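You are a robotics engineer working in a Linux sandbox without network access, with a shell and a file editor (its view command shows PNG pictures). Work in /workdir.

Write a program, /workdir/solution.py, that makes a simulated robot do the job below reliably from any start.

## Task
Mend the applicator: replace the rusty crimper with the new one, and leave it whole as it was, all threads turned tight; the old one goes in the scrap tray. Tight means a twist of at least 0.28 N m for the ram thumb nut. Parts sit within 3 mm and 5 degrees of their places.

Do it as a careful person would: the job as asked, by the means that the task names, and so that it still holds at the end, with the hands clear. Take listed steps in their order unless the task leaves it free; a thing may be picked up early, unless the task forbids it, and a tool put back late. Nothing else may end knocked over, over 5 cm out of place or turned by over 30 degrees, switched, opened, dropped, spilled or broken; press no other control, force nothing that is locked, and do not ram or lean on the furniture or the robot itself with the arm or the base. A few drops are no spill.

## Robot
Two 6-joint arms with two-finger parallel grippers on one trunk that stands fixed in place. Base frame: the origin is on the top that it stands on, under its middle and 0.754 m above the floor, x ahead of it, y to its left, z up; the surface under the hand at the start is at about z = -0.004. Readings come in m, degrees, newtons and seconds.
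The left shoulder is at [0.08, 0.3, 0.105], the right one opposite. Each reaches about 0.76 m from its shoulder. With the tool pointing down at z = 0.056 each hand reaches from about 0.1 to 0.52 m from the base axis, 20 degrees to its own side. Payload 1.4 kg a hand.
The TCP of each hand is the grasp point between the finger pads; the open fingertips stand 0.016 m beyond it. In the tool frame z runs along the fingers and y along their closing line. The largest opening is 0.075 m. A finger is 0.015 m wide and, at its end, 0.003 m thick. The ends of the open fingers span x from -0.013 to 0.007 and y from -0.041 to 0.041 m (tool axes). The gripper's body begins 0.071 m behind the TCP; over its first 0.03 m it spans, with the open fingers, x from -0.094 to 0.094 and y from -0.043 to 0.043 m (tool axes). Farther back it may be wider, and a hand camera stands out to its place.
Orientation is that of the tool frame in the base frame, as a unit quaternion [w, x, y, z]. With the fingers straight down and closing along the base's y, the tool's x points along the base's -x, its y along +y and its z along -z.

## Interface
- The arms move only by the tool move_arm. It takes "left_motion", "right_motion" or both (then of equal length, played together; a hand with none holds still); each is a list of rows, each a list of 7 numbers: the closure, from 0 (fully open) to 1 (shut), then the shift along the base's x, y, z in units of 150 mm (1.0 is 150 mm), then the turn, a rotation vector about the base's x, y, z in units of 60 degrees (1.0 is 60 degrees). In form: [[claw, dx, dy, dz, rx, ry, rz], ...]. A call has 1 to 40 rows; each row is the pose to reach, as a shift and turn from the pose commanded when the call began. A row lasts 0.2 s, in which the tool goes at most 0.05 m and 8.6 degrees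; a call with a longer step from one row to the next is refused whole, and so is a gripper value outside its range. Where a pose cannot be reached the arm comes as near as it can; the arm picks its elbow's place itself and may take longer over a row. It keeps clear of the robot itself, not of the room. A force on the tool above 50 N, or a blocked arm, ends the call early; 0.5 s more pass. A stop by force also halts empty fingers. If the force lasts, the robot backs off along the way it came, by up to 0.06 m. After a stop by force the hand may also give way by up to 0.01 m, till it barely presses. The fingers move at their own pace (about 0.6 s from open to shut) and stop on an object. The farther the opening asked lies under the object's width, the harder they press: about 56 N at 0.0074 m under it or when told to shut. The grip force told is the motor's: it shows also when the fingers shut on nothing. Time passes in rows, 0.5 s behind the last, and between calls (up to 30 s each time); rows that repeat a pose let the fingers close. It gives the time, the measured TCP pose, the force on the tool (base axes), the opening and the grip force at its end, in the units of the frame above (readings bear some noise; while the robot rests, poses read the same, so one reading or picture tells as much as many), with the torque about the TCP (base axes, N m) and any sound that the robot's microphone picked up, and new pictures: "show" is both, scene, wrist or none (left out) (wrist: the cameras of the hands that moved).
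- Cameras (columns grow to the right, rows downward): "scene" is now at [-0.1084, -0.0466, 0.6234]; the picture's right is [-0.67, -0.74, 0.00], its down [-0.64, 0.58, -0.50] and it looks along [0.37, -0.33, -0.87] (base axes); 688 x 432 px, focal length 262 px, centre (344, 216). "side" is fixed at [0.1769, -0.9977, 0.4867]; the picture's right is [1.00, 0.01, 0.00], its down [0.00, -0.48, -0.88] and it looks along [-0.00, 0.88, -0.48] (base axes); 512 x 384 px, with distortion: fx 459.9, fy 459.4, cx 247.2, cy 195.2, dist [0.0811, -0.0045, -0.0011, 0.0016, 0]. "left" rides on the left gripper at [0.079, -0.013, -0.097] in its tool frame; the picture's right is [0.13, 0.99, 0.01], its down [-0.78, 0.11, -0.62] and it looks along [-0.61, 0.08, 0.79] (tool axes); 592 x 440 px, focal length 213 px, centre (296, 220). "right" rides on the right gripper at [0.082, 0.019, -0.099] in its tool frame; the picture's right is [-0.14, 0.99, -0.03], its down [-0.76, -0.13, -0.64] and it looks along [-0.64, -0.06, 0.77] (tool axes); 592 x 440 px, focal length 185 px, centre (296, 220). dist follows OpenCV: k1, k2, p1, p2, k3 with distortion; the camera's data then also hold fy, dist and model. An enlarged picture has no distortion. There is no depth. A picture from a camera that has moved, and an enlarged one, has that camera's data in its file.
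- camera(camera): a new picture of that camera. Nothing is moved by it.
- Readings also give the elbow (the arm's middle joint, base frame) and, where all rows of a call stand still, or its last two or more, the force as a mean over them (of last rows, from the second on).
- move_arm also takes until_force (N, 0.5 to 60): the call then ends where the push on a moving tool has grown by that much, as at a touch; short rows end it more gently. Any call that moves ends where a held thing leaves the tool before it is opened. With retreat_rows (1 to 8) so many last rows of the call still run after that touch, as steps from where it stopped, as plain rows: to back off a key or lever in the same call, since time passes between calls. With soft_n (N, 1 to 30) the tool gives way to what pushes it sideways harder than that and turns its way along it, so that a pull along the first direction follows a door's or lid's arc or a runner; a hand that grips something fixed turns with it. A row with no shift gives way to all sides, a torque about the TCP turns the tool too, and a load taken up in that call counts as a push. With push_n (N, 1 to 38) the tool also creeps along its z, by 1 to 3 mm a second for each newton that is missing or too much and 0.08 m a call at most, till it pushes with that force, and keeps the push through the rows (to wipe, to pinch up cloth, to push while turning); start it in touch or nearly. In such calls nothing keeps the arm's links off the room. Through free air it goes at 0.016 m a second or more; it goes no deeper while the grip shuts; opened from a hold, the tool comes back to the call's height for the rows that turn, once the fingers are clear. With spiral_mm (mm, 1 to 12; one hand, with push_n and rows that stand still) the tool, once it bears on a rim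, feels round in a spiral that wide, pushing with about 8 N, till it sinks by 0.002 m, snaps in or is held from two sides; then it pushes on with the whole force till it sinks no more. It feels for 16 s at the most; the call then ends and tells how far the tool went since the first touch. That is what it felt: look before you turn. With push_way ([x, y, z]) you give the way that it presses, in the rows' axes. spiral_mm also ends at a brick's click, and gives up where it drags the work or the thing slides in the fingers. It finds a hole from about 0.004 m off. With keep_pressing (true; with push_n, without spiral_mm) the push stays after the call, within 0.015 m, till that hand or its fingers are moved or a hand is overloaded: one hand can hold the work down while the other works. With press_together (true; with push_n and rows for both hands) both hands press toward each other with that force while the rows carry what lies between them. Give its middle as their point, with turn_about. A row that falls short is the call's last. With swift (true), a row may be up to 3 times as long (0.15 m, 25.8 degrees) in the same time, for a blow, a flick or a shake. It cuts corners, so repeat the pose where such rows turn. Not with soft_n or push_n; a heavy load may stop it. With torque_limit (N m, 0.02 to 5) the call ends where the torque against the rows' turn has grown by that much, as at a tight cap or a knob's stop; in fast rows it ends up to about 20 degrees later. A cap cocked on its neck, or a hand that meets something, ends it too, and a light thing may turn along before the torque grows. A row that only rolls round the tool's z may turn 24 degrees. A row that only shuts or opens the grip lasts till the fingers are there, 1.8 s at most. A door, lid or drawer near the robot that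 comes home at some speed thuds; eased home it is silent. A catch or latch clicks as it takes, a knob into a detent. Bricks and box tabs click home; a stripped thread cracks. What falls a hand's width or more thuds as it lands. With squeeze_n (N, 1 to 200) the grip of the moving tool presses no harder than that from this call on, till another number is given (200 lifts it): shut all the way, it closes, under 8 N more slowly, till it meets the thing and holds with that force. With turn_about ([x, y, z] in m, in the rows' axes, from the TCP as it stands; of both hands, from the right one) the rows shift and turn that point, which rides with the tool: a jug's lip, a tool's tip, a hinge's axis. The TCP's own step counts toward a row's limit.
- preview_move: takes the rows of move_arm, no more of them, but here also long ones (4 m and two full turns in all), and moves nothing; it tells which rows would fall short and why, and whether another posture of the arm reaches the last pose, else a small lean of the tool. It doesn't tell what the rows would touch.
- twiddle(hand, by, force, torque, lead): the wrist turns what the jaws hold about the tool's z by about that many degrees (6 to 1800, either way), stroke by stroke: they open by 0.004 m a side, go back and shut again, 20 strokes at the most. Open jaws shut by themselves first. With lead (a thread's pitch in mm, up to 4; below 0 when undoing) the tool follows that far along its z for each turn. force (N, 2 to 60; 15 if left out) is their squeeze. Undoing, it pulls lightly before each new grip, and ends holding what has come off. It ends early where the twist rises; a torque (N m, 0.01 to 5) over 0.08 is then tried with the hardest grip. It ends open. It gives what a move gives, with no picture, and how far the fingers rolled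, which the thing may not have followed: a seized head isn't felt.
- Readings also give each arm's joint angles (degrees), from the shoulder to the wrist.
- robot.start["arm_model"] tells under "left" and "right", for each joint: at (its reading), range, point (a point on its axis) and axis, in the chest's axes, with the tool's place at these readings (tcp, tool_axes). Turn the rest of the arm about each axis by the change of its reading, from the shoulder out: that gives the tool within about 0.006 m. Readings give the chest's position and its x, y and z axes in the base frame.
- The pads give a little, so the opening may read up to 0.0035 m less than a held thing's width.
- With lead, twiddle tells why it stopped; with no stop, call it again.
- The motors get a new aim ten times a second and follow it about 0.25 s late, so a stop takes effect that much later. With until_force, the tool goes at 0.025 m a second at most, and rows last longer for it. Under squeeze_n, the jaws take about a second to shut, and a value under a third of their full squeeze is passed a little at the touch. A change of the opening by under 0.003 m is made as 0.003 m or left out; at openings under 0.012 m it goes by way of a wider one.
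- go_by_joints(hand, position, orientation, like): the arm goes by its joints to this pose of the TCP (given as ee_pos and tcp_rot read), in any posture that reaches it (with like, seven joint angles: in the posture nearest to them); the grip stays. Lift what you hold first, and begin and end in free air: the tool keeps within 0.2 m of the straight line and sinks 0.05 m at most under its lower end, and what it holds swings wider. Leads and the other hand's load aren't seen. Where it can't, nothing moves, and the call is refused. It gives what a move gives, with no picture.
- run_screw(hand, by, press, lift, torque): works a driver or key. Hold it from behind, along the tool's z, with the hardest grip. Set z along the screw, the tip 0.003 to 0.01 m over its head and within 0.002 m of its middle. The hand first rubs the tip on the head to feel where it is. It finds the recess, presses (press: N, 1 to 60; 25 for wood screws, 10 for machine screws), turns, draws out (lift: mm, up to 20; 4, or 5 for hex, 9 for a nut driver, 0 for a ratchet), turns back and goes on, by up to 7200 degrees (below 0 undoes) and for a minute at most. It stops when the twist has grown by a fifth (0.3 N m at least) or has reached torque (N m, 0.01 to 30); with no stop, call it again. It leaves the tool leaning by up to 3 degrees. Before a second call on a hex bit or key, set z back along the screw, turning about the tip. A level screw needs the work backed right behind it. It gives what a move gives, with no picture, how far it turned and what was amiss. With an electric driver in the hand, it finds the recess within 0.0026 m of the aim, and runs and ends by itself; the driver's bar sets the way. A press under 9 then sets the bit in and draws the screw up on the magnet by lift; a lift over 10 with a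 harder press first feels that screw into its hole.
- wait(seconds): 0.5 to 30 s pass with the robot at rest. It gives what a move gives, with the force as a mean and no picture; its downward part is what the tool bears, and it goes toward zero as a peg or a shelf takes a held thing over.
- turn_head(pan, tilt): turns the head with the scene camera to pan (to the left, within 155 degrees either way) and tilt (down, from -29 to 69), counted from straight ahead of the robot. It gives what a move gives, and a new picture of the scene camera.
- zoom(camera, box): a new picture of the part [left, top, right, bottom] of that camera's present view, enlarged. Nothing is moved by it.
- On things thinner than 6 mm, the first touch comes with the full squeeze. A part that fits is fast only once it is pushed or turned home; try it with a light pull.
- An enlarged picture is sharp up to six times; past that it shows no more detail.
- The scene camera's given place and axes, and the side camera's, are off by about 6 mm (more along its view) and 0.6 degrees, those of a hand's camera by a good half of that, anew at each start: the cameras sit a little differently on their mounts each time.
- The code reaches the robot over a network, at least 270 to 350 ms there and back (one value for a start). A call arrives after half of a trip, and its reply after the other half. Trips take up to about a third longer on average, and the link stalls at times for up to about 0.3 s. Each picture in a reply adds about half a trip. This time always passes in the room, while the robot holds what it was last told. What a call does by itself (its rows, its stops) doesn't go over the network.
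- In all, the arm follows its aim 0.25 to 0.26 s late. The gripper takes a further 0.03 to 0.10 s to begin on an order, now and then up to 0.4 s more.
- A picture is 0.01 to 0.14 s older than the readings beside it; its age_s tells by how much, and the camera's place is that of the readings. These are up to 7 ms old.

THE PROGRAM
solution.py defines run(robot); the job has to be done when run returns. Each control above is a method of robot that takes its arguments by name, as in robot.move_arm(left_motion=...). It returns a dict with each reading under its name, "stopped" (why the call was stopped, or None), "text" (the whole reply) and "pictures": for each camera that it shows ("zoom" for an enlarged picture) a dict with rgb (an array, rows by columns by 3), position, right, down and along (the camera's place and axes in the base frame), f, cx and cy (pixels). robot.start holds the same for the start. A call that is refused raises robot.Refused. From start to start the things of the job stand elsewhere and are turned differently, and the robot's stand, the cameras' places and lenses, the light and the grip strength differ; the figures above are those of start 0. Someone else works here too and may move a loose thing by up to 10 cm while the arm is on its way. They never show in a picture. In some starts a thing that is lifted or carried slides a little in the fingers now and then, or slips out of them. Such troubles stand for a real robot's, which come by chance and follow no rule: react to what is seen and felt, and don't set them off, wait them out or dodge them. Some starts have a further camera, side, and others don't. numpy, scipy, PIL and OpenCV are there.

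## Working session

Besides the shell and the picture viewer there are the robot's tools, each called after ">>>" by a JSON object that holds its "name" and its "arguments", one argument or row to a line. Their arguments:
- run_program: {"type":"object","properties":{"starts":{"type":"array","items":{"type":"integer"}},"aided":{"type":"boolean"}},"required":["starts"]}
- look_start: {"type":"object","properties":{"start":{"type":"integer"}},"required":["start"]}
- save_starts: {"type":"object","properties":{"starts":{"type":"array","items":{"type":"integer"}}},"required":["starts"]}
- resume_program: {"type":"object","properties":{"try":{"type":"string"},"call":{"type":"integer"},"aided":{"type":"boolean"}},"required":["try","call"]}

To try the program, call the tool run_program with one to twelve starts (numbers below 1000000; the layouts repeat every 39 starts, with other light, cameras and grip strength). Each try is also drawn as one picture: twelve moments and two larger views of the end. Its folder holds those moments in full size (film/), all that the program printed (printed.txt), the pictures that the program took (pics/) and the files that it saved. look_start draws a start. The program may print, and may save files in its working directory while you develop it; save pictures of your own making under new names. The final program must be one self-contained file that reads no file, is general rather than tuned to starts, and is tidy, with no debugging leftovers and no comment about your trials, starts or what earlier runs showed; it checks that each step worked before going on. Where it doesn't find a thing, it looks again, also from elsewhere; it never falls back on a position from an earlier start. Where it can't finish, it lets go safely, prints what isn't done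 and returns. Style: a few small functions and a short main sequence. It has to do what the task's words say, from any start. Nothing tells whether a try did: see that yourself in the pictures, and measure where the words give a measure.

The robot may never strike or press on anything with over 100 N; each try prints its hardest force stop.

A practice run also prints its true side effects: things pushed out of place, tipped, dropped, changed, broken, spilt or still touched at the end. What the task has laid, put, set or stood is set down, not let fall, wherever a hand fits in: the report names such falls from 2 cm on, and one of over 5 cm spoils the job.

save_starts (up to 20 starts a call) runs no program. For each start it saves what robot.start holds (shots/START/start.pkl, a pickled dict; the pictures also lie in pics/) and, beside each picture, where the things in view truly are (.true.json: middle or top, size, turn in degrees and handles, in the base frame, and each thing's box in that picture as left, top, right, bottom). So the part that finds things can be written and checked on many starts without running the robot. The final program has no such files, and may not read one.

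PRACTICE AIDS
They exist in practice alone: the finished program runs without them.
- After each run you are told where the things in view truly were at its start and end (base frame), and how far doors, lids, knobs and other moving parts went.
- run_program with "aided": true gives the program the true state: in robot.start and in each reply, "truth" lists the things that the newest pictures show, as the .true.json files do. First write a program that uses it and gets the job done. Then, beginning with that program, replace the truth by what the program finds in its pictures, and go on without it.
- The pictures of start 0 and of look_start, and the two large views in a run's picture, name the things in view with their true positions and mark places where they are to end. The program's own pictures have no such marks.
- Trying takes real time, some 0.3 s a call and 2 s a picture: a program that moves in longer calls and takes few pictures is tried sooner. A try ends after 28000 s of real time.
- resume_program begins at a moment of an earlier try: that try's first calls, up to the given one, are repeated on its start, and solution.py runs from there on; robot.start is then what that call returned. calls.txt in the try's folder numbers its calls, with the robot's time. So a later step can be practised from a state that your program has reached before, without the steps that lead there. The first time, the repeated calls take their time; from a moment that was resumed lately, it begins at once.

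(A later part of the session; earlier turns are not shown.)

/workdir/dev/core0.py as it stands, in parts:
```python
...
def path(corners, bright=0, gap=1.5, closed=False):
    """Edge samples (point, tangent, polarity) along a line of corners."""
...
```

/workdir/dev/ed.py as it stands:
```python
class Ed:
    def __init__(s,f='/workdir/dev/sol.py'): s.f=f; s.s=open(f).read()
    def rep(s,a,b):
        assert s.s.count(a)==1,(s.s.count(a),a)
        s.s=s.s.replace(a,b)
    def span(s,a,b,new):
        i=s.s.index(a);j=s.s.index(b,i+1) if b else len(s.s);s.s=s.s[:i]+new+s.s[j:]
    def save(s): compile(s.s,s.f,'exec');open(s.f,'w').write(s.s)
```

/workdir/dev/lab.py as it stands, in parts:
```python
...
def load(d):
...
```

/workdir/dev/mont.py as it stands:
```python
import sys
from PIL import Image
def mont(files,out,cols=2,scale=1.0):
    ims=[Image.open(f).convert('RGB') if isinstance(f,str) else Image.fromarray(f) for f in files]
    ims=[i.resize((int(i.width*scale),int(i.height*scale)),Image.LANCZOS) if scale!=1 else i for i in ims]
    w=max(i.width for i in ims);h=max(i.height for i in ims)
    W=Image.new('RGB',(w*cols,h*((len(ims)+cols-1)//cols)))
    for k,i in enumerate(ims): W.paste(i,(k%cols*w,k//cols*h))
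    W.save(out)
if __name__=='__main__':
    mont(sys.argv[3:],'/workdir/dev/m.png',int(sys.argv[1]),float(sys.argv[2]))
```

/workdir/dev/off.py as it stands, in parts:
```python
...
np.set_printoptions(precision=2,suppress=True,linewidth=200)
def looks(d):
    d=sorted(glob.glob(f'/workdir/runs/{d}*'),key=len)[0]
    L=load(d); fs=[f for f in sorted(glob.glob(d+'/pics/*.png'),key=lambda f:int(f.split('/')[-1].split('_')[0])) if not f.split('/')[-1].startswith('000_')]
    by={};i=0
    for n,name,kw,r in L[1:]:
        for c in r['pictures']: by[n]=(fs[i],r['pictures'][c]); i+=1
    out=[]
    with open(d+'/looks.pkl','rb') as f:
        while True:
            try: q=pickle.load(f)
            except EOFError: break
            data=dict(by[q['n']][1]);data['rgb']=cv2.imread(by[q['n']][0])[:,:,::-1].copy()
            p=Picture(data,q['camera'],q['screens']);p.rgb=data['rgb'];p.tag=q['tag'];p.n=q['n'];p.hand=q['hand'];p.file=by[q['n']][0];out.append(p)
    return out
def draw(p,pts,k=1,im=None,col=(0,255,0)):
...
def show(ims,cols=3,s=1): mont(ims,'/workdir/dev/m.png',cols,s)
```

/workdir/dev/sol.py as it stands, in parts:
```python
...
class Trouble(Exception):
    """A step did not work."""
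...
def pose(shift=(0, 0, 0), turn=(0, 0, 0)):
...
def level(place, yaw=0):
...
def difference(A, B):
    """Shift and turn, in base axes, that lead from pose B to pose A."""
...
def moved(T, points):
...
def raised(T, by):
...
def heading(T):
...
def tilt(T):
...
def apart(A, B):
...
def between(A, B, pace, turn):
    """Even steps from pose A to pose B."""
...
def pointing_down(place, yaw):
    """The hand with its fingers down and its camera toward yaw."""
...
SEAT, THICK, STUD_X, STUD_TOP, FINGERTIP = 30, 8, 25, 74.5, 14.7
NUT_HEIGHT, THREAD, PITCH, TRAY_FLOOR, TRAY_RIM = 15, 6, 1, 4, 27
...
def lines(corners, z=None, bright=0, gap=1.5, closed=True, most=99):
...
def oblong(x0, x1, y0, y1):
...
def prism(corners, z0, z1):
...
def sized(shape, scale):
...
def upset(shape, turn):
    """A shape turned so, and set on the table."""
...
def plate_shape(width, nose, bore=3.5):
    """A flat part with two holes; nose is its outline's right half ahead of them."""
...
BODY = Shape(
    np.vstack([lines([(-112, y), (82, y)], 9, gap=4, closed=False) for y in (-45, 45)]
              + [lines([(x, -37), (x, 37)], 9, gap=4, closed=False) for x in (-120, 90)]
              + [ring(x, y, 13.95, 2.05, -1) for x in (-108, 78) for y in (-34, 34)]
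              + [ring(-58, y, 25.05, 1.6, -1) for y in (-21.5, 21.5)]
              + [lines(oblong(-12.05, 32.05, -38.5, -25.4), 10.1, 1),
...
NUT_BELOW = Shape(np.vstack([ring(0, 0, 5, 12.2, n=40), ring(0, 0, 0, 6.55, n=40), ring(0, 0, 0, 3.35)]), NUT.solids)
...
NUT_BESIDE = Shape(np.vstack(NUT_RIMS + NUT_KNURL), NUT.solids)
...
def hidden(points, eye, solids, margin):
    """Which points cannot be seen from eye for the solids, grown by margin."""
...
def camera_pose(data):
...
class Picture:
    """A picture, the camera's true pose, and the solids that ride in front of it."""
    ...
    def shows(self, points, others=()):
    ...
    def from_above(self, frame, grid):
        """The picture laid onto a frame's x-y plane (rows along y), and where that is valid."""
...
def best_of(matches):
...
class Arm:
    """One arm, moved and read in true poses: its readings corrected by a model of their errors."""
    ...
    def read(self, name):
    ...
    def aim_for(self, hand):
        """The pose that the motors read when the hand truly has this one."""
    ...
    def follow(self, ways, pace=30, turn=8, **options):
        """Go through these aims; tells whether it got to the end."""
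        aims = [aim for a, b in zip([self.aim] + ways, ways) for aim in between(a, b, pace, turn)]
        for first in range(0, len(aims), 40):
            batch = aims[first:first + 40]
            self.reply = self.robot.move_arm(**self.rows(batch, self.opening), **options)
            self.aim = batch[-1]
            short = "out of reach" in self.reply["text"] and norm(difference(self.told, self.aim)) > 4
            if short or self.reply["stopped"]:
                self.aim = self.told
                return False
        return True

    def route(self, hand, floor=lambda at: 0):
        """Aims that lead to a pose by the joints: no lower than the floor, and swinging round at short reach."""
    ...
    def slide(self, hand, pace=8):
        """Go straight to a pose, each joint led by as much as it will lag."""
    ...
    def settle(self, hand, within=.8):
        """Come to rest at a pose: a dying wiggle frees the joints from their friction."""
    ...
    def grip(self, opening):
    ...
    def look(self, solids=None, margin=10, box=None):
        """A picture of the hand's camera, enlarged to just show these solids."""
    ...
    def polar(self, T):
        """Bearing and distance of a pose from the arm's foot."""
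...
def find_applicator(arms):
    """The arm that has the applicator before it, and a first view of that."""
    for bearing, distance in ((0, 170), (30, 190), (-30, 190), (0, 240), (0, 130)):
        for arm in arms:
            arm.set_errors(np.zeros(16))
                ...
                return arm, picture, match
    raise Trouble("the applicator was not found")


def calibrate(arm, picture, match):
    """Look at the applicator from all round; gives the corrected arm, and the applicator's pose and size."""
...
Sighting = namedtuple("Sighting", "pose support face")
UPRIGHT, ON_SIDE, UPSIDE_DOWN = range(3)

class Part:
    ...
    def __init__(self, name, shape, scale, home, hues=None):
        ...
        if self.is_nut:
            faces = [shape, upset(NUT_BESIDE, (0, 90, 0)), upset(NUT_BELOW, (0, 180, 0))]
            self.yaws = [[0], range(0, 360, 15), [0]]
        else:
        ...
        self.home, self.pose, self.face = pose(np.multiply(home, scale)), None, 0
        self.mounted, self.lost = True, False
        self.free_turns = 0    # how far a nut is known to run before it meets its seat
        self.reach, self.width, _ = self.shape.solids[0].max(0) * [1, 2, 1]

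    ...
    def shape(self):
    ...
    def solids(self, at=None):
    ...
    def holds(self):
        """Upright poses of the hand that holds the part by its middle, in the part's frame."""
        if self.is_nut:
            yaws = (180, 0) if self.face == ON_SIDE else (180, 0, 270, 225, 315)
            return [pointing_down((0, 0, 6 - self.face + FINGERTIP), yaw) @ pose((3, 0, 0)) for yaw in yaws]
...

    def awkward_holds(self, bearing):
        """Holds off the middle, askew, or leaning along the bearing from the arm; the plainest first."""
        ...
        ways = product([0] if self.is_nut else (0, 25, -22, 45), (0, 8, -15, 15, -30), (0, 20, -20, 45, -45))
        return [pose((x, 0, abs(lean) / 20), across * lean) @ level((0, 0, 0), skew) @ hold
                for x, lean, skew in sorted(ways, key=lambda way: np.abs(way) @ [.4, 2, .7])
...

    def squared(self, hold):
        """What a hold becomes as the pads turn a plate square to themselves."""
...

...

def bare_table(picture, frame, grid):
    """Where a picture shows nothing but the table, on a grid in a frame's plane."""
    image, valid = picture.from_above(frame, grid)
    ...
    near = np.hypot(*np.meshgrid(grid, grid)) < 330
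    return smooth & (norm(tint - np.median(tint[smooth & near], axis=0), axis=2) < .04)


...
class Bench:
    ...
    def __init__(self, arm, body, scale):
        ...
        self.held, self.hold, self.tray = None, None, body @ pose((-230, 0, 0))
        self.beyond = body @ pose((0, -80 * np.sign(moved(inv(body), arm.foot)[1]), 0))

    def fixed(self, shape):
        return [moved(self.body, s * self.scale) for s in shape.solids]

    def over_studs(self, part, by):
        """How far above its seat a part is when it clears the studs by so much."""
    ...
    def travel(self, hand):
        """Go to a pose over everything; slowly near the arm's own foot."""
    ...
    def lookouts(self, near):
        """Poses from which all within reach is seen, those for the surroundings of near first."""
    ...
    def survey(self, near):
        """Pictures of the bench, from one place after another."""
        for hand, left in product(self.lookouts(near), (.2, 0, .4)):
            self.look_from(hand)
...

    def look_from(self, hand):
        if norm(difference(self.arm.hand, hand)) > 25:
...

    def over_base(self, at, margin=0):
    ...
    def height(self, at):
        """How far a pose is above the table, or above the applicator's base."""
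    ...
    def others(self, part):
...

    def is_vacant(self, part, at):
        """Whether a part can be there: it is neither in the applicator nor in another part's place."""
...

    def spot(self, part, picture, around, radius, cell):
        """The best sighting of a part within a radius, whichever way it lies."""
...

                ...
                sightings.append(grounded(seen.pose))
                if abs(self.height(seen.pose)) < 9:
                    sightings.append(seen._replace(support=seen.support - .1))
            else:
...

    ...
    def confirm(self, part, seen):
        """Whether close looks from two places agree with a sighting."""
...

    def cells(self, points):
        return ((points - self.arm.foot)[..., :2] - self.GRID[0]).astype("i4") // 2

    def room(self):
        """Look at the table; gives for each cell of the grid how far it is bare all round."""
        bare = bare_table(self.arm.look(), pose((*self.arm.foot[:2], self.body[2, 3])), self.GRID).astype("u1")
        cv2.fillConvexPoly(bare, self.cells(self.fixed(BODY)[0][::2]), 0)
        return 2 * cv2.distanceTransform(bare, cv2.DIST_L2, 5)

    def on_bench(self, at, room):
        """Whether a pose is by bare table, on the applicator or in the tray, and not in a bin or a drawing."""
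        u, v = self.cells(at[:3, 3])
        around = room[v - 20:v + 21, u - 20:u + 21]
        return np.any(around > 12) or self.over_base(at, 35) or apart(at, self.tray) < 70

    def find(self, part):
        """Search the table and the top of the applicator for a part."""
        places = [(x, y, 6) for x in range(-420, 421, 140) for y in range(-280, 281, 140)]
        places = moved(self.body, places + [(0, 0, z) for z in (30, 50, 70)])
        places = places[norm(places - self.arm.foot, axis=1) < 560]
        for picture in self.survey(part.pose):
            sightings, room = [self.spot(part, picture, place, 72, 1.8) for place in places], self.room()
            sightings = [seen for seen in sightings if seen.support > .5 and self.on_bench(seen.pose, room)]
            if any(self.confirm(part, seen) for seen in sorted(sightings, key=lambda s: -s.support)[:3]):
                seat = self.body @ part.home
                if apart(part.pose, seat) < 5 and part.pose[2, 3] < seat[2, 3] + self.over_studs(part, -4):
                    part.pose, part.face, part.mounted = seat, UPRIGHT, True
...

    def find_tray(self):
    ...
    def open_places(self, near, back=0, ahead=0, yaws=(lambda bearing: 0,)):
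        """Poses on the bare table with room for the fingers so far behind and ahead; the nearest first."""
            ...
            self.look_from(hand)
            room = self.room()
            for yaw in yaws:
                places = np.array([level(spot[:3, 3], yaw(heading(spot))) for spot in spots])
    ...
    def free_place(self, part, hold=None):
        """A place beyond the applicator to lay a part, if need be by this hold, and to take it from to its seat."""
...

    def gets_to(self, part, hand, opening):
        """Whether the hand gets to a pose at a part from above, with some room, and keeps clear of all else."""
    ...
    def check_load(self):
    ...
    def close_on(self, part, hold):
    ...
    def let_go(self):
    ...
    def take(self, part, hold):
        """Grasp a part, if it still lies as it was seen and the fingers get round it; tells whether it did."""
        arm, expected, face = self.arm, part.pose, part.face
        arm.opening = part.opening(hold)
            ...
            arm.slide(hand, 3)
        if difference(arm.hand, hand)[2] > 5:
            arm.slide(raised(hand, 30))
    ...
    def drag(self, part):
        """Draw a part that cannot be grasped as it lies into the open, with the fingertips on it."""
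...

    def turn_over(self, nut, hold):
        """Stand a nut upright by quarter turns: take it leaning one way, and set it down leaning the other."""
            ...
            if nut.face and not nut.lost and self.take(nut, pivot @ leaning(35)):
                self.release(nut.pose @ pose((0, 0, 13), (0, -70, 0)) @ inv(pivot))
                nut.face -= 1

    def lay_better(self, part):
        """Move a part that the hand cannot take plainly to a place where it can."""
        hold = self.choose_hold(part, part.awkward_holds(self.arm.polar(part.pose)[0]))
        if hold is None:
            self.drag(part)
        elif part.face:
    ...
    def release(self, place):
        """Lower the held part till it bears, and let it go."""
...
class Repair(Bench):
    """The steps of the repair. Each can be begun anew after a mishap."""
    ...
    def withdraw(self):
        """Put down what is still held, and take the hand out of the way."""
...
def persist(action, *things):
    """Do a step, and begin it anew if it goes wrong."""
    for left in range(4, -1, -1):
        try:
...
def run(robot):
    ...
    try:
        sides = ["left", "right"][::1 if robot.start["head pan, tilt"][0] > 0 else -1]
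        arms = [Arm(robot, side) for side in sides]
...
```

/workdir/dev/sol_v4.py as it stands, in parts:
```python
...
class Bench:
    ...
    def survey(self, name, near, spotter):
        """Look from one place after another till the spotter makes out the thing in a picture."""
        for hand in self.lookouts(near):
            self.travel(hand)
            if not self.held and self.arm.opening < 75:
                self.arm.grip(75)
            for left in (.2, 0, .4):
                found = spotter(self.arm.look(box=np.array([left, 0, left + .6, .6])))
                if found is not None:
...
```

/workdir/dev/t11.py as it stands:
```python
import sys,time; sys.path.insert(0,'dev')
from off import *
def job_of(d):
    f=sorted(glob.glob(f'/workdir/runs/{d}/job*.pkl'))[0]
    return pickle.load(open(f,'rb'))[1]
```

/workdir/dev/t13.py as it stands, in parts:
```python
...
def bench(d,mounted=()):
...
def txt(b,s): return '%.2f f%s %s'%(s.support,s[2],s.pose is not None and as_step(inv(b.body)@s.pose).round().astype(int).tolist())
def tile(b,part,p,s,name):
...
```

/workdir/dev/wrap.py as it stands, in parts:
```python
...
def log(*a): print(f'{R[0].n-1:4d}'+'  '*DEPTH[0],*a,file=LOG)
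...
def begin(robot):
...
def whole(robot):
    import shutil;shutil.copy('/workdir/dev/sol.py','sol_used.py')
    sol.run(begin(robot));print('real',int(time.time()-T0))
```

View /workdir/dev/m.png

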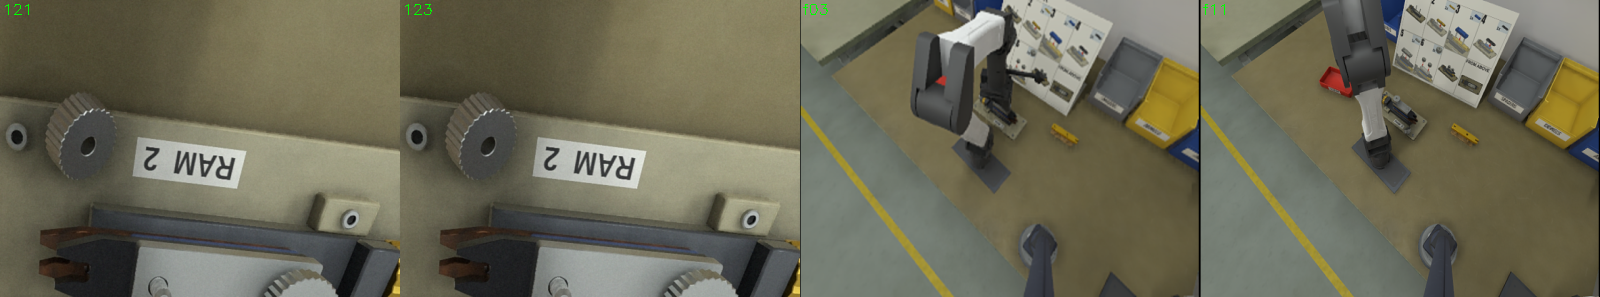

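```bash
cd /workdir/dev; cat t15.py | head -40; cat > t18.py <<'E'
from t13 import *
d='028_start1005';b=bench(d,range(1,6));nut=b.parts[0];ims=[]
P=[p for p in looks(d) if 117<p.n<290]
at=moved(b.body,[57,-39,10])
for p in P:
    if not p.shows(at[None]+[0,0,12])[0]: continue
    s=b.spot(nut,p,at,12,1.2 if p.f>400 else 1.8)
    if s.pose is not None and len(ims)<24:
        print(p.n,int(p.f),txt(b,s),end=' | ');ims.append(tile(b,nut,p,s,str(p.n)))
show(ims,8)
E
python t18.py
```

```text
"""rim nut: all close looks of run 026/154 with the nut in view"""
from t14 import *
d='026_start154';b=bench(d);nut=b.nuts[0];ims=[];res=[];t=time.time()
rng=np.random.default_rng(0)
for p in looks(d):
    tr=(247,-164) if 416<p.n<853 else (250,-153) if 868<p.n<882 else (244,-155) if 897<p.n<967 else (247,-155) if 982<p.n<1010 else (251,-153) if 1090<p.n<1170 else None
    if tr is None or p.tag.startswith('find'): continue
    c=moved(b.body,(*tr,1))
    if not p.shows(c+np.array([[x,y,z] for x in(-14,14) for y in(-14,14) for z in (5,25)])).mean()>.7: continue
    nut.pose=level(c,rng.uniform(0,360))
    s=b.spot(nut,p,c+rng.uniform(-1,1,3)*[8,8,2],40,1.2)
    x=as_step(inv(b.body)@s.pose) if s.pose is not None else np.zeros(6)
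    ok=s.support>0 and s.face==1 and norm(x[:2]-tr)<4.5 and abs(x[5]-95)<10
    res.append((p.n,round(s.support,2),ok))
    if (not ok or s.support<.68) and s.support>0: ims.append(met_tile(p,nut.shapes[s.face],s.pose,f'{p.n} {s.support:.2f}'))
print(len(res),'good',sum(o and s>.65 for n,s,o in res),'t',time.time()-t);print(' '.join(f'{n}:{s}{"" if o else "X"}' for n,s,o in res))
ims and show(ims[:12],4)
119 316 0.53 f1 [42, -37, 9, 0, 0, 86] | 120 190 0.75 f1 [65, -39, 9, 0, 0, 106] | 121 760 0.36 f0 [67, -37, 9, 0, 0, 0] | 122 760 0.26 f0 [53, -36, 9, 0, 0, 0] | 123 760 0.35 f0 [66, -38, 9, 0, 0, 0] | 124 316 0.56 f1 [65, -39, 9, 0, 0, 103] | 125 190 0.72 f1 [69, -38, 9, 0, 0, 97] | 126 760 0.35 f0 [53, -36, 9, 0, 0, 0] | 127 760 0.33 f0 [54, -37, 9, 0, 0, 0] | 128 760 0.34 f0 [54, -36, 3, 0, 0, 0] | 129 316 0.52 f1 [70, -38, 9, 0, 0, 95] | 130 190 0.68 f1 [65, -39, 9, 0, 0, 102] | 131 760 0.35 f0 [54, -36, 4, 0, 0, 0] | 132 760 0.35 f1 [57, -39, 9, 0, 0, 76] | 133 760 0.33 f0 [53, -36, 9, 0, 0, 0] | 167 316 0.59 f0 [56, -39, 9, 0, 0, 0] | 168 190 0.63 f1 [44, -41, 9, 0, 0, -104] | 169 760 0.38 f2 [68, -41, 15, 0, 0, 0] | 171 760 0.39 f2 [62, -43, 9, 0, 0, 0] | 173 190 0.60 f0 [55, -36, 3, 0, 0, 0] | 177 316 0.60 f0 [60, -41, 17, 0, 0, 0] | 178 190 0.61 f1 [60, -39, 9, 0, 0, 164] | 185 760 0.33 f0 [67, -37, 9, 0, 0, 0] | 
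```

View /workdir/dev/m.png

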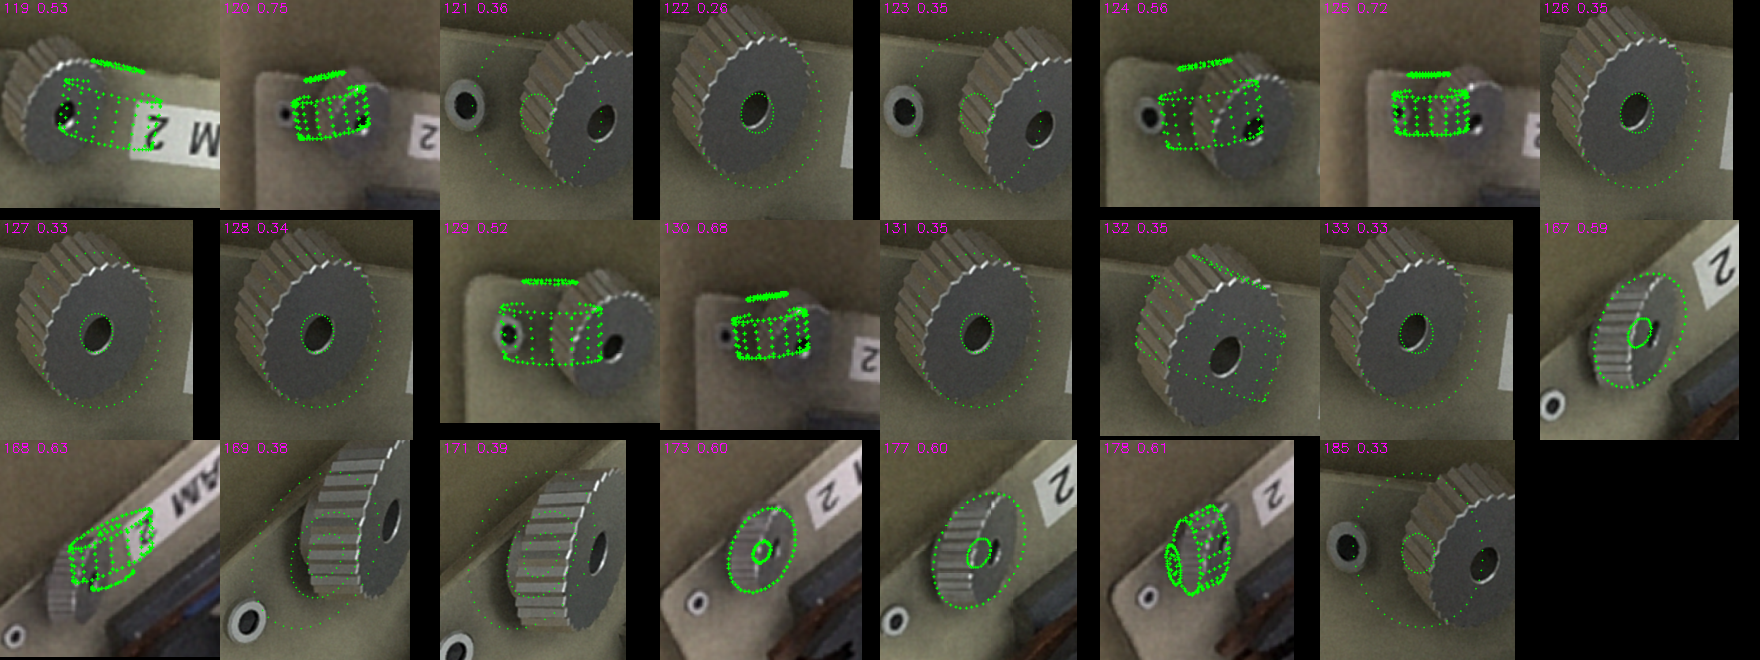

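```bash
cd /workdir/dev; cat > t19.py <<'E'
from t13 import *
d='028_start1005';b=bench(d,range(1,6));nut=b.parts[0];ims=[]
P=[p for p in looks(d) if p.n in(119,122,127,167,171,177)]
sh=sized(NUT_BESIDE,b.scale)
for p in P:
    M=[p.fit(sh,b.body@level((57+dx,-39+dy,20),yaw)@pose(turn=(0,t,0))@pose((0,0,-10)),[8,8,8,15,15,.1],3,(),.45) for yaw in range(120,241,20) for t in(30,45,60,75,90) for dx in(-3,0,3) for dy in (-3,0,3)]
    m=best_of(M);T=inv(b.body)@m.pose
    print(p.n,round(m.support,2),moved(T,(0,0,10)),'tilt',round(tilt(T)),'dir',round(np.degrees(np.arctan2(T[1,2],T[0,2]))))
E
python t19.py
```

```text
119 0.76 [ 56.41 -38.62  25.07] tilt 37 dir 153
122 0.64 [ 56.74 -38.1   17.83] tilt 40 dir 151
127 0.64 [ 56.15 -38.44  16.95] tilt 37 dir 142
167 0.83 [ 54.84 -37.44  18.09] tilt 36 dir 146
171 0.68 [ 55.67 -37.73  19.65] tilt 39 dir 146
177 0.88 [ 56.4  -38.88  22.77] tilt 42 dir 144
```

```bash
cd /workdir/dev; cat > t20.py <<'E'
from off import *
c=json.load(open('/workdir/start0/pics/000_scene.json'));im=cv2.imread('/workdir/start0/pics/000_scene.png')[:,:,::-1].copy()
c=c.get('camera',c) if isinstance(c.get('camera'),dict) else c
c['rgb']=im;p=Picture(c,camera_pose(c),[]);p.rgb=im
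F=level((520,-300,-4),-84);im=None
for top,col in((0,(0,255,0)),(96,(255,0,255))):
    im=draw(p,moved(F,lines([(-210,-96,0),(210,-96,0),(210,top,266),(-210,top,266)],gap=8)[:,:3]),2,im,col)
cv2.imwrite('m.png',im[:520,300:1100,::-1])
E
python t20.py
```

```text
(no output)
```

View /workdir/dev/m.png

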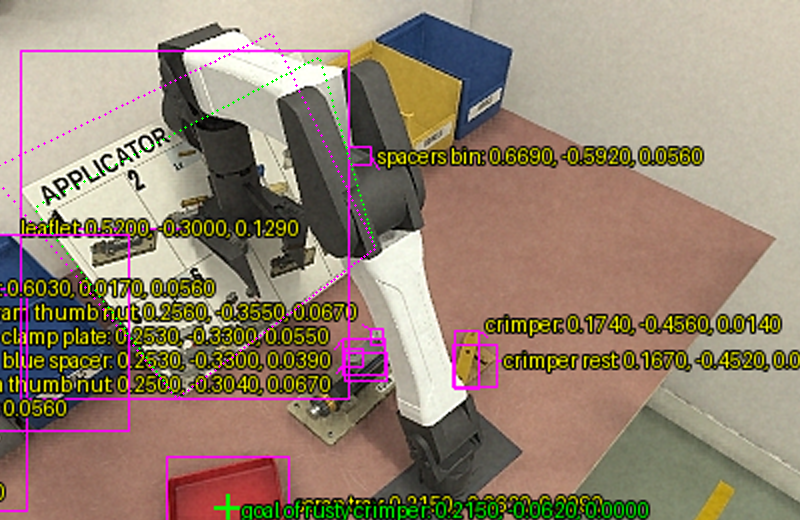

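```bash
cd /workdir/dev; cat > e1.py <<'E'
from ed import Ed
e=Ed()
e.rep("UPRIGHT, ON_SIDE, UPSIDE_DOWN = range(3)","UPRIGHT, ON_SIDE, UPSIDE_DOWN, ASLANT = range(4)")
e.rep("""upset(NUT_BELOW, (0, 180, 0))]
            self.yaws = [[0], range(0, 360, 15), [0]]""","""upset(NUT_BELOW, (0, 180, 0)), upset(NUT_BESIDE, (0, 40, 0))]
            self.yaws = [[0], range(0, 360, 15)] * 2""")
e.rep("        self.mounted, self.lost = True, False\n","        self.mounted, self.lost = True, False\n        self.misses = 0    # how often in a row it could not be grasped\n")
e.rep("yaws = (180, 0) if self.face == ON_SIDE else","yaws = (180, 0) if self.face in (ON_SIDE, ASLANT) else")
e.span("        return [pose((x, 0, abs(lean) / 20)","    def squared(","""        holds = [pose((x, 0, abs(lean) / 20), across * lean) @ level((0, 0, 0), skew) @ hold
                 for x, lean, skew in sorted(ways, key=lambda way: np.abs(way) @ [.4, 2, .7])
                 if abs(skew) / 2 - 33 < x < self.reach - 8 - abs(skew) / 2 for hold in self.holds()]
        return [hold for hold in holds if abs(hold[2, 1]) < .15]

""")
e.rep('''    """Where a picture shows nothing but the table, on a grid in a frame's plane."""''','''    """Where a picture shows nothing but the table, on a grid in a frame's plane, and where it is valid."""''')
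e.rep("axis=0), axis=2) < .04)\n","axis=0), axis=2) < .04), valid\n")
e.rep("""[1]), 0))

    def fixed""","""[1]), 0))
        self.bare, self.table, self.off_table = np.zeros((3, len(self.GRID), len(self.GRID)), "u1")

    def fixed""")
e.span("        for hand, left in product(self.lookouts(near)","    def look_from(","""        for hand in self.lookouts(near):
            self.look_from(hand)
            self.map_table()
            yield from (self.arm.look(box=np.array([left, 0, left + .6, .6])) for left in (.2, 0, .4))

""")
e.span("    def is_vacant(","    def spot(",'''    def cells(self, points):
        return np.clip((points - self.arm.foot)[..., :2] - self.GRID[0], 0, np.ptp(self.GRID)).astype("i4") // 2

    def map_table(self):
        """Note where the table is seen; gives for each cell of the grid how far it is bare all round."""
        bare, valid = bare_table(self.arm.look(), pose((*self.arm.foot[:2], self.body[2, 3])), self.GRID)
        self.bare[valid] = bare[valid]
        for solid in self.fixed(BODY) + [s for part in self.others(None) for s in part.solids()]:
            cv2.fillConvexPoly(self.bare, cv2.convexHull(self.cells(solid)), 0)
        room = inside(self.bare)
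        self.table |= room > 10
        self.off_table = inside(inside(inside(self.table == 0) < 50) < 50)
        return room

    def is_vacant(self, part, at):
        """Whether a part can be there: not in a bin or a drawing, in the applicator or in another part's place."""
        inner, (u, v) = moved(at, [(0, 0, 10)]), self.cells(at[:3, 3])
        on_bench = self.off_table[v, u] < 12 + part.reach / 2 or self.over_base(at, 35) or apart(at, self.tray) < 70
        return on_bench and not hidden(inner, inner[0] + [0, 0, 1], self.fixed(BODY), 0)[0] and all(
            apart(at, p.pose) > 12 or p.mounted and at[2, 3] > p.pose[2, 3] + 4 for p in self.others(part))

''')
e.span("    def cells(self, points):\n        return ((points","    def find(","")
e.rep("""def bare_table(""",'''def inside(mask):
    """How far each cell of a 2 mm grid lies inside a mask."""
    return 2 * cv2.distanceTransform(mask.astype("u1"), cv2.DIST_L2, 5)


def bare_table(''')
e.span("            sightings, room = [self.spot","                seat = self.body @ part.home\n                if apart","""            sightings = sorted((self.spot(part, picture, at, 72, 1.8) for at in places), key=lambda s: -s.support)
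            if any(seen.support > .5 and self.confirm(part, seen) for seen in sightings[:3]):
""")
e.rep("            room = self.room()\n","            room = self.map_table()\n")
e.rep("if abs(self.height(seen.pose)) < 9:","if self.height(seen.pose) < 9 and seen.pose[2, 3] > self.body[2, 3]:")
e.rep("""            return False
        inward = pose(""","""            return False
        if any(self.overhangs(corner) for corner in moved(hand, [(-94, 0, -71), (94, 0, -71)])):
            return False
        inward = pose(""")
e.rep("    def gets_to(",'''    def overhangs(self, point):
        """Whether a point is so far beyond the table's back that it would meet the leaflet leaning there."""
        (u, v), (ahead, _, height) = self.cells(point), point - self.body[:3, 3]
        return ahead > 70 and self.off_table[v, u] > 20 + height / 2

    def gets_to(''')
e.span('        """Grasp a part, if it still lies as it was seen and','        arm, expected, face','        """Grasp a part, if it still lies as it was seen; tells whether it did."""\n')
e.span("        if difference(arm.hand, hand)[2] > 5:","    def turn_over(",'''        if difference(arm.hand, hand)[2] > 4:    # a finger stands on something beside the part
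            arm.grip(part.width + 3)
            arm.slide(raised(hand, -2), 3)
        part.misses += 1
        self.close_on(part, part.squared(inv(part.pose) @ arm.hand))
        part.misses = 0
        return True

    def way_out(self, part):
        """The direction that takes a part away from the applicator, or else toward the open table."""
        x, y, _ = (inv(self.body) @ part.pose)[:3, 3]
        way = self.body[:3, :3] @ [x - np.clip(x, -75, 45), y, 0]
        if norm(way) > 80:
            way = difference(next(self.open_places(part.pose)), part.pose)[:3] * [1, 1, 0]
        return way / norm(way)

    def pushes(self, part):
        """Beginning and end of each stroke with which the shut fingers might push a part into the open."""
        corners, way = np.vstack(part.shape.solids), self.way_out(part)
        middle = (corners.min(0) + corners.max(0)) * [.5, .5, 1]
        sides = sorted([*np.eye(3)[:2], *-np.eye(3)[:2]], key=lambda side: part.pose[:3, :3] @ side @ way)
        for side in np.roll(sides[:3], -part.misses, 0):
            start = moved(part.pose, middle + side * (np.ptp(corners, axis=0) / 2 + 9)) + [0, 0, FINGERTIP - 5]
            shift = pose((.35 * way - part.pose[:3, :3] @ side) * [45, 45, 0])
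            if self.arm.polar(shift @ part.pose)[1] > min(140, self.arm.polar(part.pose)[1] - 5):
                for yaw in sorted(range(0, 360, 30), key=lambda yaw: yaw % 90):
                    hand = pointing_down(start, heading(part.pose) + yaw)
                    yield hand, shift @ hand

    def push(self, part):
        """Push a part that cannot be grasped as it lies."""
        arm = self.arm
        stroke = next((ends for ends in self.pushes(part) if all(self.gets_to(part, hand, 0) for hand in ends)), None)
        part.lost, part.misses = True, part.misses + 1
        if stroke is None:
            raise Trouble(f"the {part.name} is out of reach")
        arm.opening = 0
        self.travel(raised(stroke[0], 25))
        arm.settle(raised(stroke[0], 12), 1.5)
        arm.slide(stroke[0], 3)
        arm.follow([arm.aim_for(stroke[1])], 5, until_force=12)
        arm.slide(raised(arm.hand, 30))

''')
e.span("                self.release(nut.pose @ pose((0, 0, 13)","    def lay_better(","""                self.release(nut.pose @ pose((0, 0, 13), (0, -40 if nut.face == ASLANT else -70, 0)) @ inv(pivot))
                nut.face = ON_SIDE if nut.face == UPSIDE_DOWN else UPRIGHT

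""")
e.rep("""part.awkward_holds(self.arm.polar(part.pose)[0]))
        if hold is None:
            self.drag(part)""","""part.awkward_holds(self.arm.polar(part.pose)[0])[2 * part.misses:])
        if hold is None or part.misses == 3:
            self.push(part)""")
e.rep("""            if hold is None:
                self.lay_better(part)""","""            if hold is None or part.misses and not part.mounted:
                self.lay_better(part)""")
e.rep("range(4, -1, -1)","range(6, -1, -1)")
e.save()
E
python e1.py; sed -i "s/'drag'/'push'/" wrap.py; grep -n "drag\|room()" sol.py; awk 'length>120' sol.py
```

```text
(no output)
```

```bash
cd /workdir/dev; python - <<'E'
from ed import Ed
e=Ed()
e.rep("        self.off_table = inside(inside(inside(self.table == 0) < 50) < 50)\n","        grown = inside(self.table == 0) < 50    # shrunk back, this takes in the small things on the table\n        self.off_table = inside(inside(grown) < 50)\n")
e.save()
E
cat > t21.py <<'E'
from t13 import *
ims=[]
for d in sorted(glob.glob('/workdir/runs/02[678]_*')):
    d=d.split('/')[-1];b=bench(d,range(6));P=[p for p in looks(d) if p.tag]
    f0=b.arm.lens['f'];n=0;first=None
    for p in P:
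        if abs(p.f-f0)<1 and p.tag.startswith(('find','free','turn_over')) and n<40:
            b.arm.look=lambda p=p:p;b.map_table();n+=1
            if first is None: first=p
    im,v=first.from_above(pose((*b.arm.foot[:2],b.body[2,3])),b.GRID);im=(im*(v[...,None]*.7+.3)).astype('u1')
    for t,c in((18,(0,255,0)),(64,(255,0,255))):
        cv2.drawContours(im,cv2.findContours((b.off_table<t).astype('u1'),cv2.RETR_LIST,cv2.CHAIN_APPROX_SIMPLE)[0],-1,c,2)
    im=cv2.resize(im[50:550,230:560][::-1],None,fx=.6,fy=.6,interpolation=cv2.INTER_AREA).copy();cv2.putText(im,f'{d[9:]} {n}',(2,12),0,.45,(255,255,0),1);ims.append(im)
show(ims,9)
E
python t21.py
```

```text
bash:  8100 Killed                     python t21.py
```

View /workdir/dev/m.png

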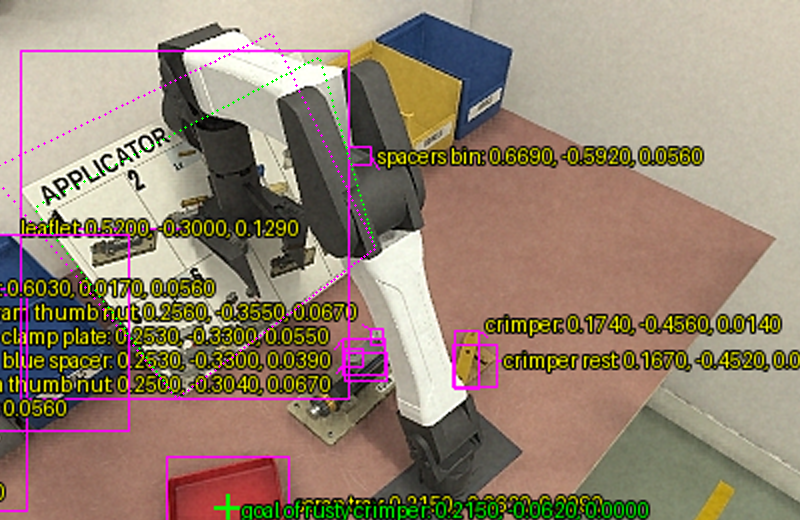

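```bash
cd /workdir/dev; python - <<'E'
s=open('off.py').read()
s=s.replace("def looks(d):","def looks(d,want=lambda q,data:True,most=9999):").replace("data=dict(by[q['n']][1]);data['rgb']=","data=dict(by[q['n']][1])\n            if len(out)>=most or not want(q,data): continue\n            data['rgb']=")
open('off.py','w').write(s)
s=open('t21.py').read()
s=s.replace("P=[p for p in looks(d) if p.tag]","P=looks(d,lambda q,c:abs(c['f']-b.arm.lens['f'])<1 and q['tag'].startswith(('find','free','turn_over')),30)")
open('t21.py','w').write(s)
E
free -m | head -2; df -h /workdir | tail -1; time python t21.py
```

```text
               total        used        free      shared  buff/cache   available
Mem:            3983         421        3642          13          87        3562
/dev/vda        252G  6.1G   76G   8% /
real	1m13.563s
user	1m13.604s
sys	0m0.635s
```

View /workdir/dev/m.png

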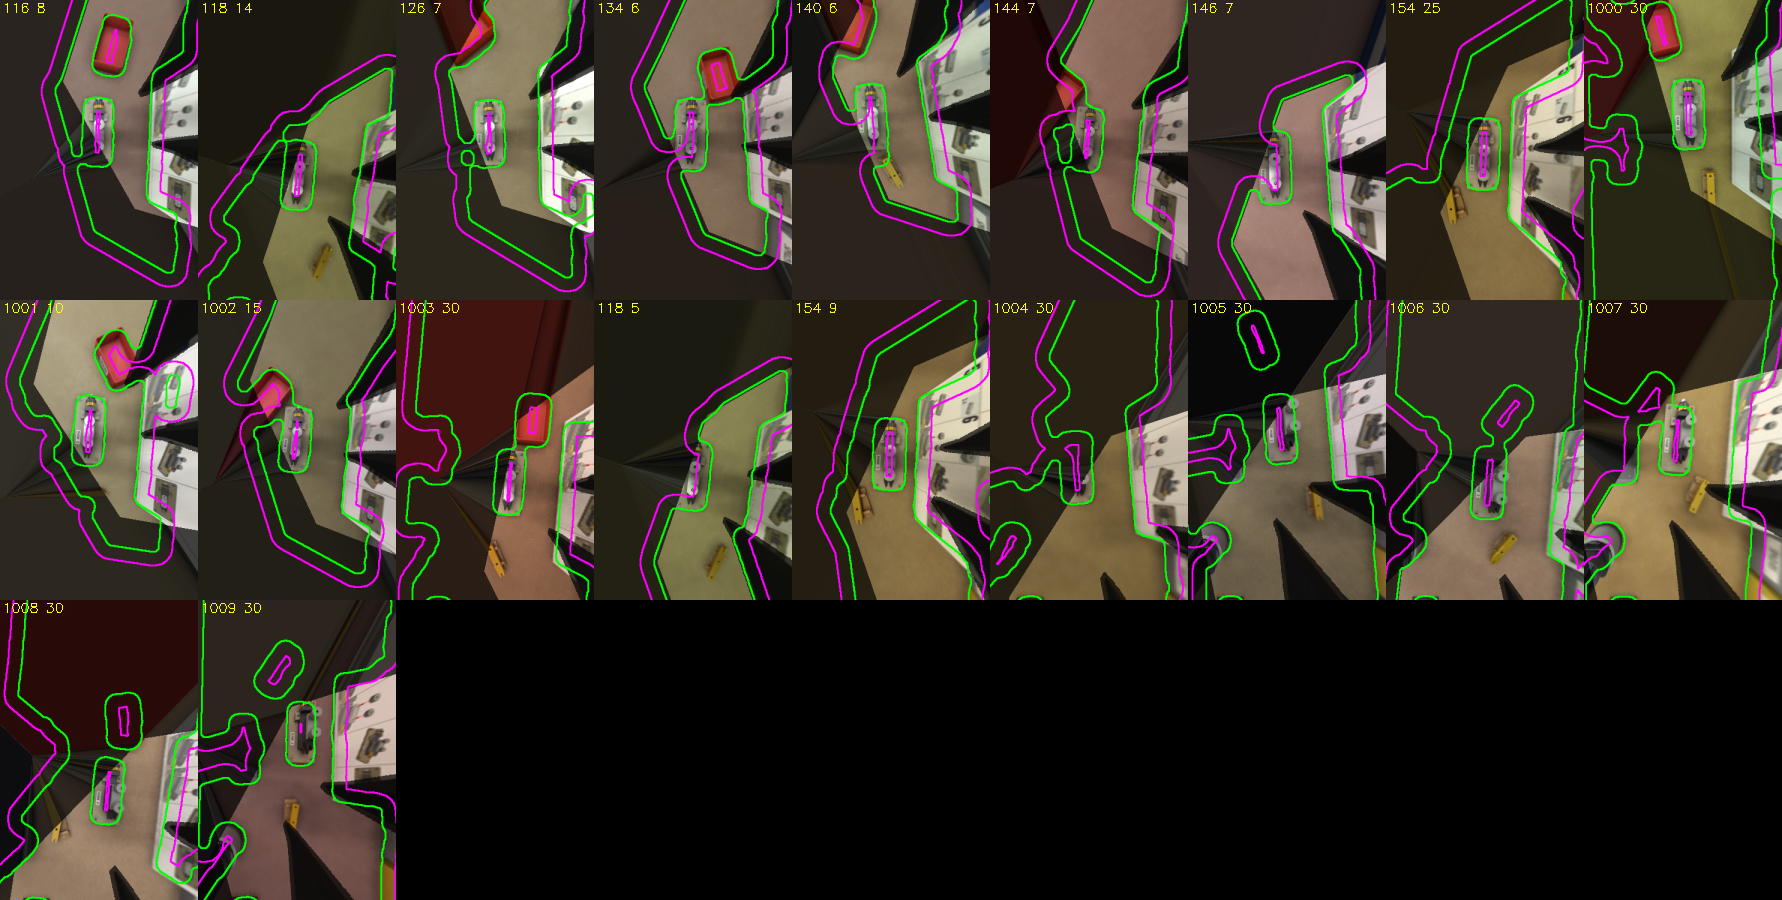

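```bash
cd /workdir/dev; python - <<'E'
from ed import Ed
e=Ed()
e.rep("        self.table |= room > 10\n","""        self.table |= room > 10
        for solid in (self.fixed(BODY)[0], moved(self.tray, TRAY)):
            cv2.fillConvexPoly(self.table, cv2.convexHull(self.cells(solid)), 1)
""")
e.rep(" or self.over_base(at, 35) or apart(at, self.tray) < 70\n","\n")
e.rep("""        rim = moved(self.tray, prism(oblong(-75, 75, -45, 45), 0, TRAY_RIM - TRAY_FLOOR))
""","")
e.rep("for solid in solids + [rim]])","for solid in solids + [moved(self.tray, TRAY)]])")
e.rep("CLAMP = plate_shape(26, [(34, -13)])\n","CLAMP = plate_shape(26, [(34, -13)])\nTRAY = prism(oblong(-75, 75, -45, 45), 0, TRAY_RIM - TRAY_FLOOR)\n")
e.rep("""    def over_base(self, at, margin=0):""","""    def over_base(self, at):""")
e.rep("abs(x + 15) < 105 + margin and abs(y) < 45 + margin","abs(x + 15) < 105 and abs(y) < 45")
e.save()
E
cat > drops4.py <<'E'
"""recovery drill: each part is dropped several times on its way from the studs"""
import sys,os; sys.path.insert(0,'/workdir/dev')
from wrap import *
import wrap,shutil
def drill(job,part,rng):
    arm=job.arm
    place=job.free_place(part);persist(job.pick_up,part,place)
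    if part.is_nut: job.hold=level((0,0,0),180-heading(job.hold))@job.hold
    job.travel(raised(job.body@part.home@job.hold,part and job.over_studs(part,16)))
    ways=arm.route(raised(place@job.hold,14),job.floor);aims=[x for a,b in zip([arm.aim]+ways,ways) for x in between(a,b,25,8)]
    far=rng.uniform(12,85);k=next((i for i,a in enumerate(aims) if apart(a,aims[0])>far),len(aims)-1);k=min(k,len(aims)-2)
    rows=arm.rows(aims[:k+2],0)[arm.side+'_motion']
    for r in rows[k:]: r[0]=.4
    arm.reply=arm.robot.move_arm(**{arm.side+'_motion':rows});arm.aim=arm.told if arm.reply['stopped'] else aims[k+1];arm.opening=45
    log('DROPPED',part.name,int(far))
    with suppress(Trouble): job.check_load()
    persist(job.lay_aside,part)
def run(robot):
    shutil.copy('/workdir/dev/sol.py','sol_used.py')
    seed=int(os.getcwd().split('start')[-1].split('_')[0]);rng=np.random.default_rng(seed)
    robot=begin(robot);sides=["left","right"][::1 if robot.start["head pan, tilt"][0]>0 else -1]
    arms=[Arm(robot,s) for s in sides];job=Repair(*sol.calibrate(*find_applicator(arms)))
    job.find(job.new);job.find_tray()
    def few(action,*things):
        nf=0
        for left in range(6,-1,-1):
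            try: return action(*things)
            except Trouble as t:
                nf+='not found' in str(t) or 'reach' in str(t)
                if not left or nf>1: raise
    globals()['persist']=few
    for p in job.nuts: persist(job.lay_aside,p)
    res=[]
    for p in job.plates+job.nuts:
        for i in range(3):
            n=robot.n
            try: drill(job,p,rng);res.append(f'{p.name[:5]}@{n}:{robot.n-n}')
            except Trouble as t:
                res.append(f'{p.name[:5]}@{n}:FAIL {t}');p.lost=True
                if job.held: job.let_go()
                break
            finally: log('RESULT',res[-1:])
    print(*res);job.withdraw()
E
cp drops4.py ../solution.py; python -c "import sol"
```

```text
(no output)
```

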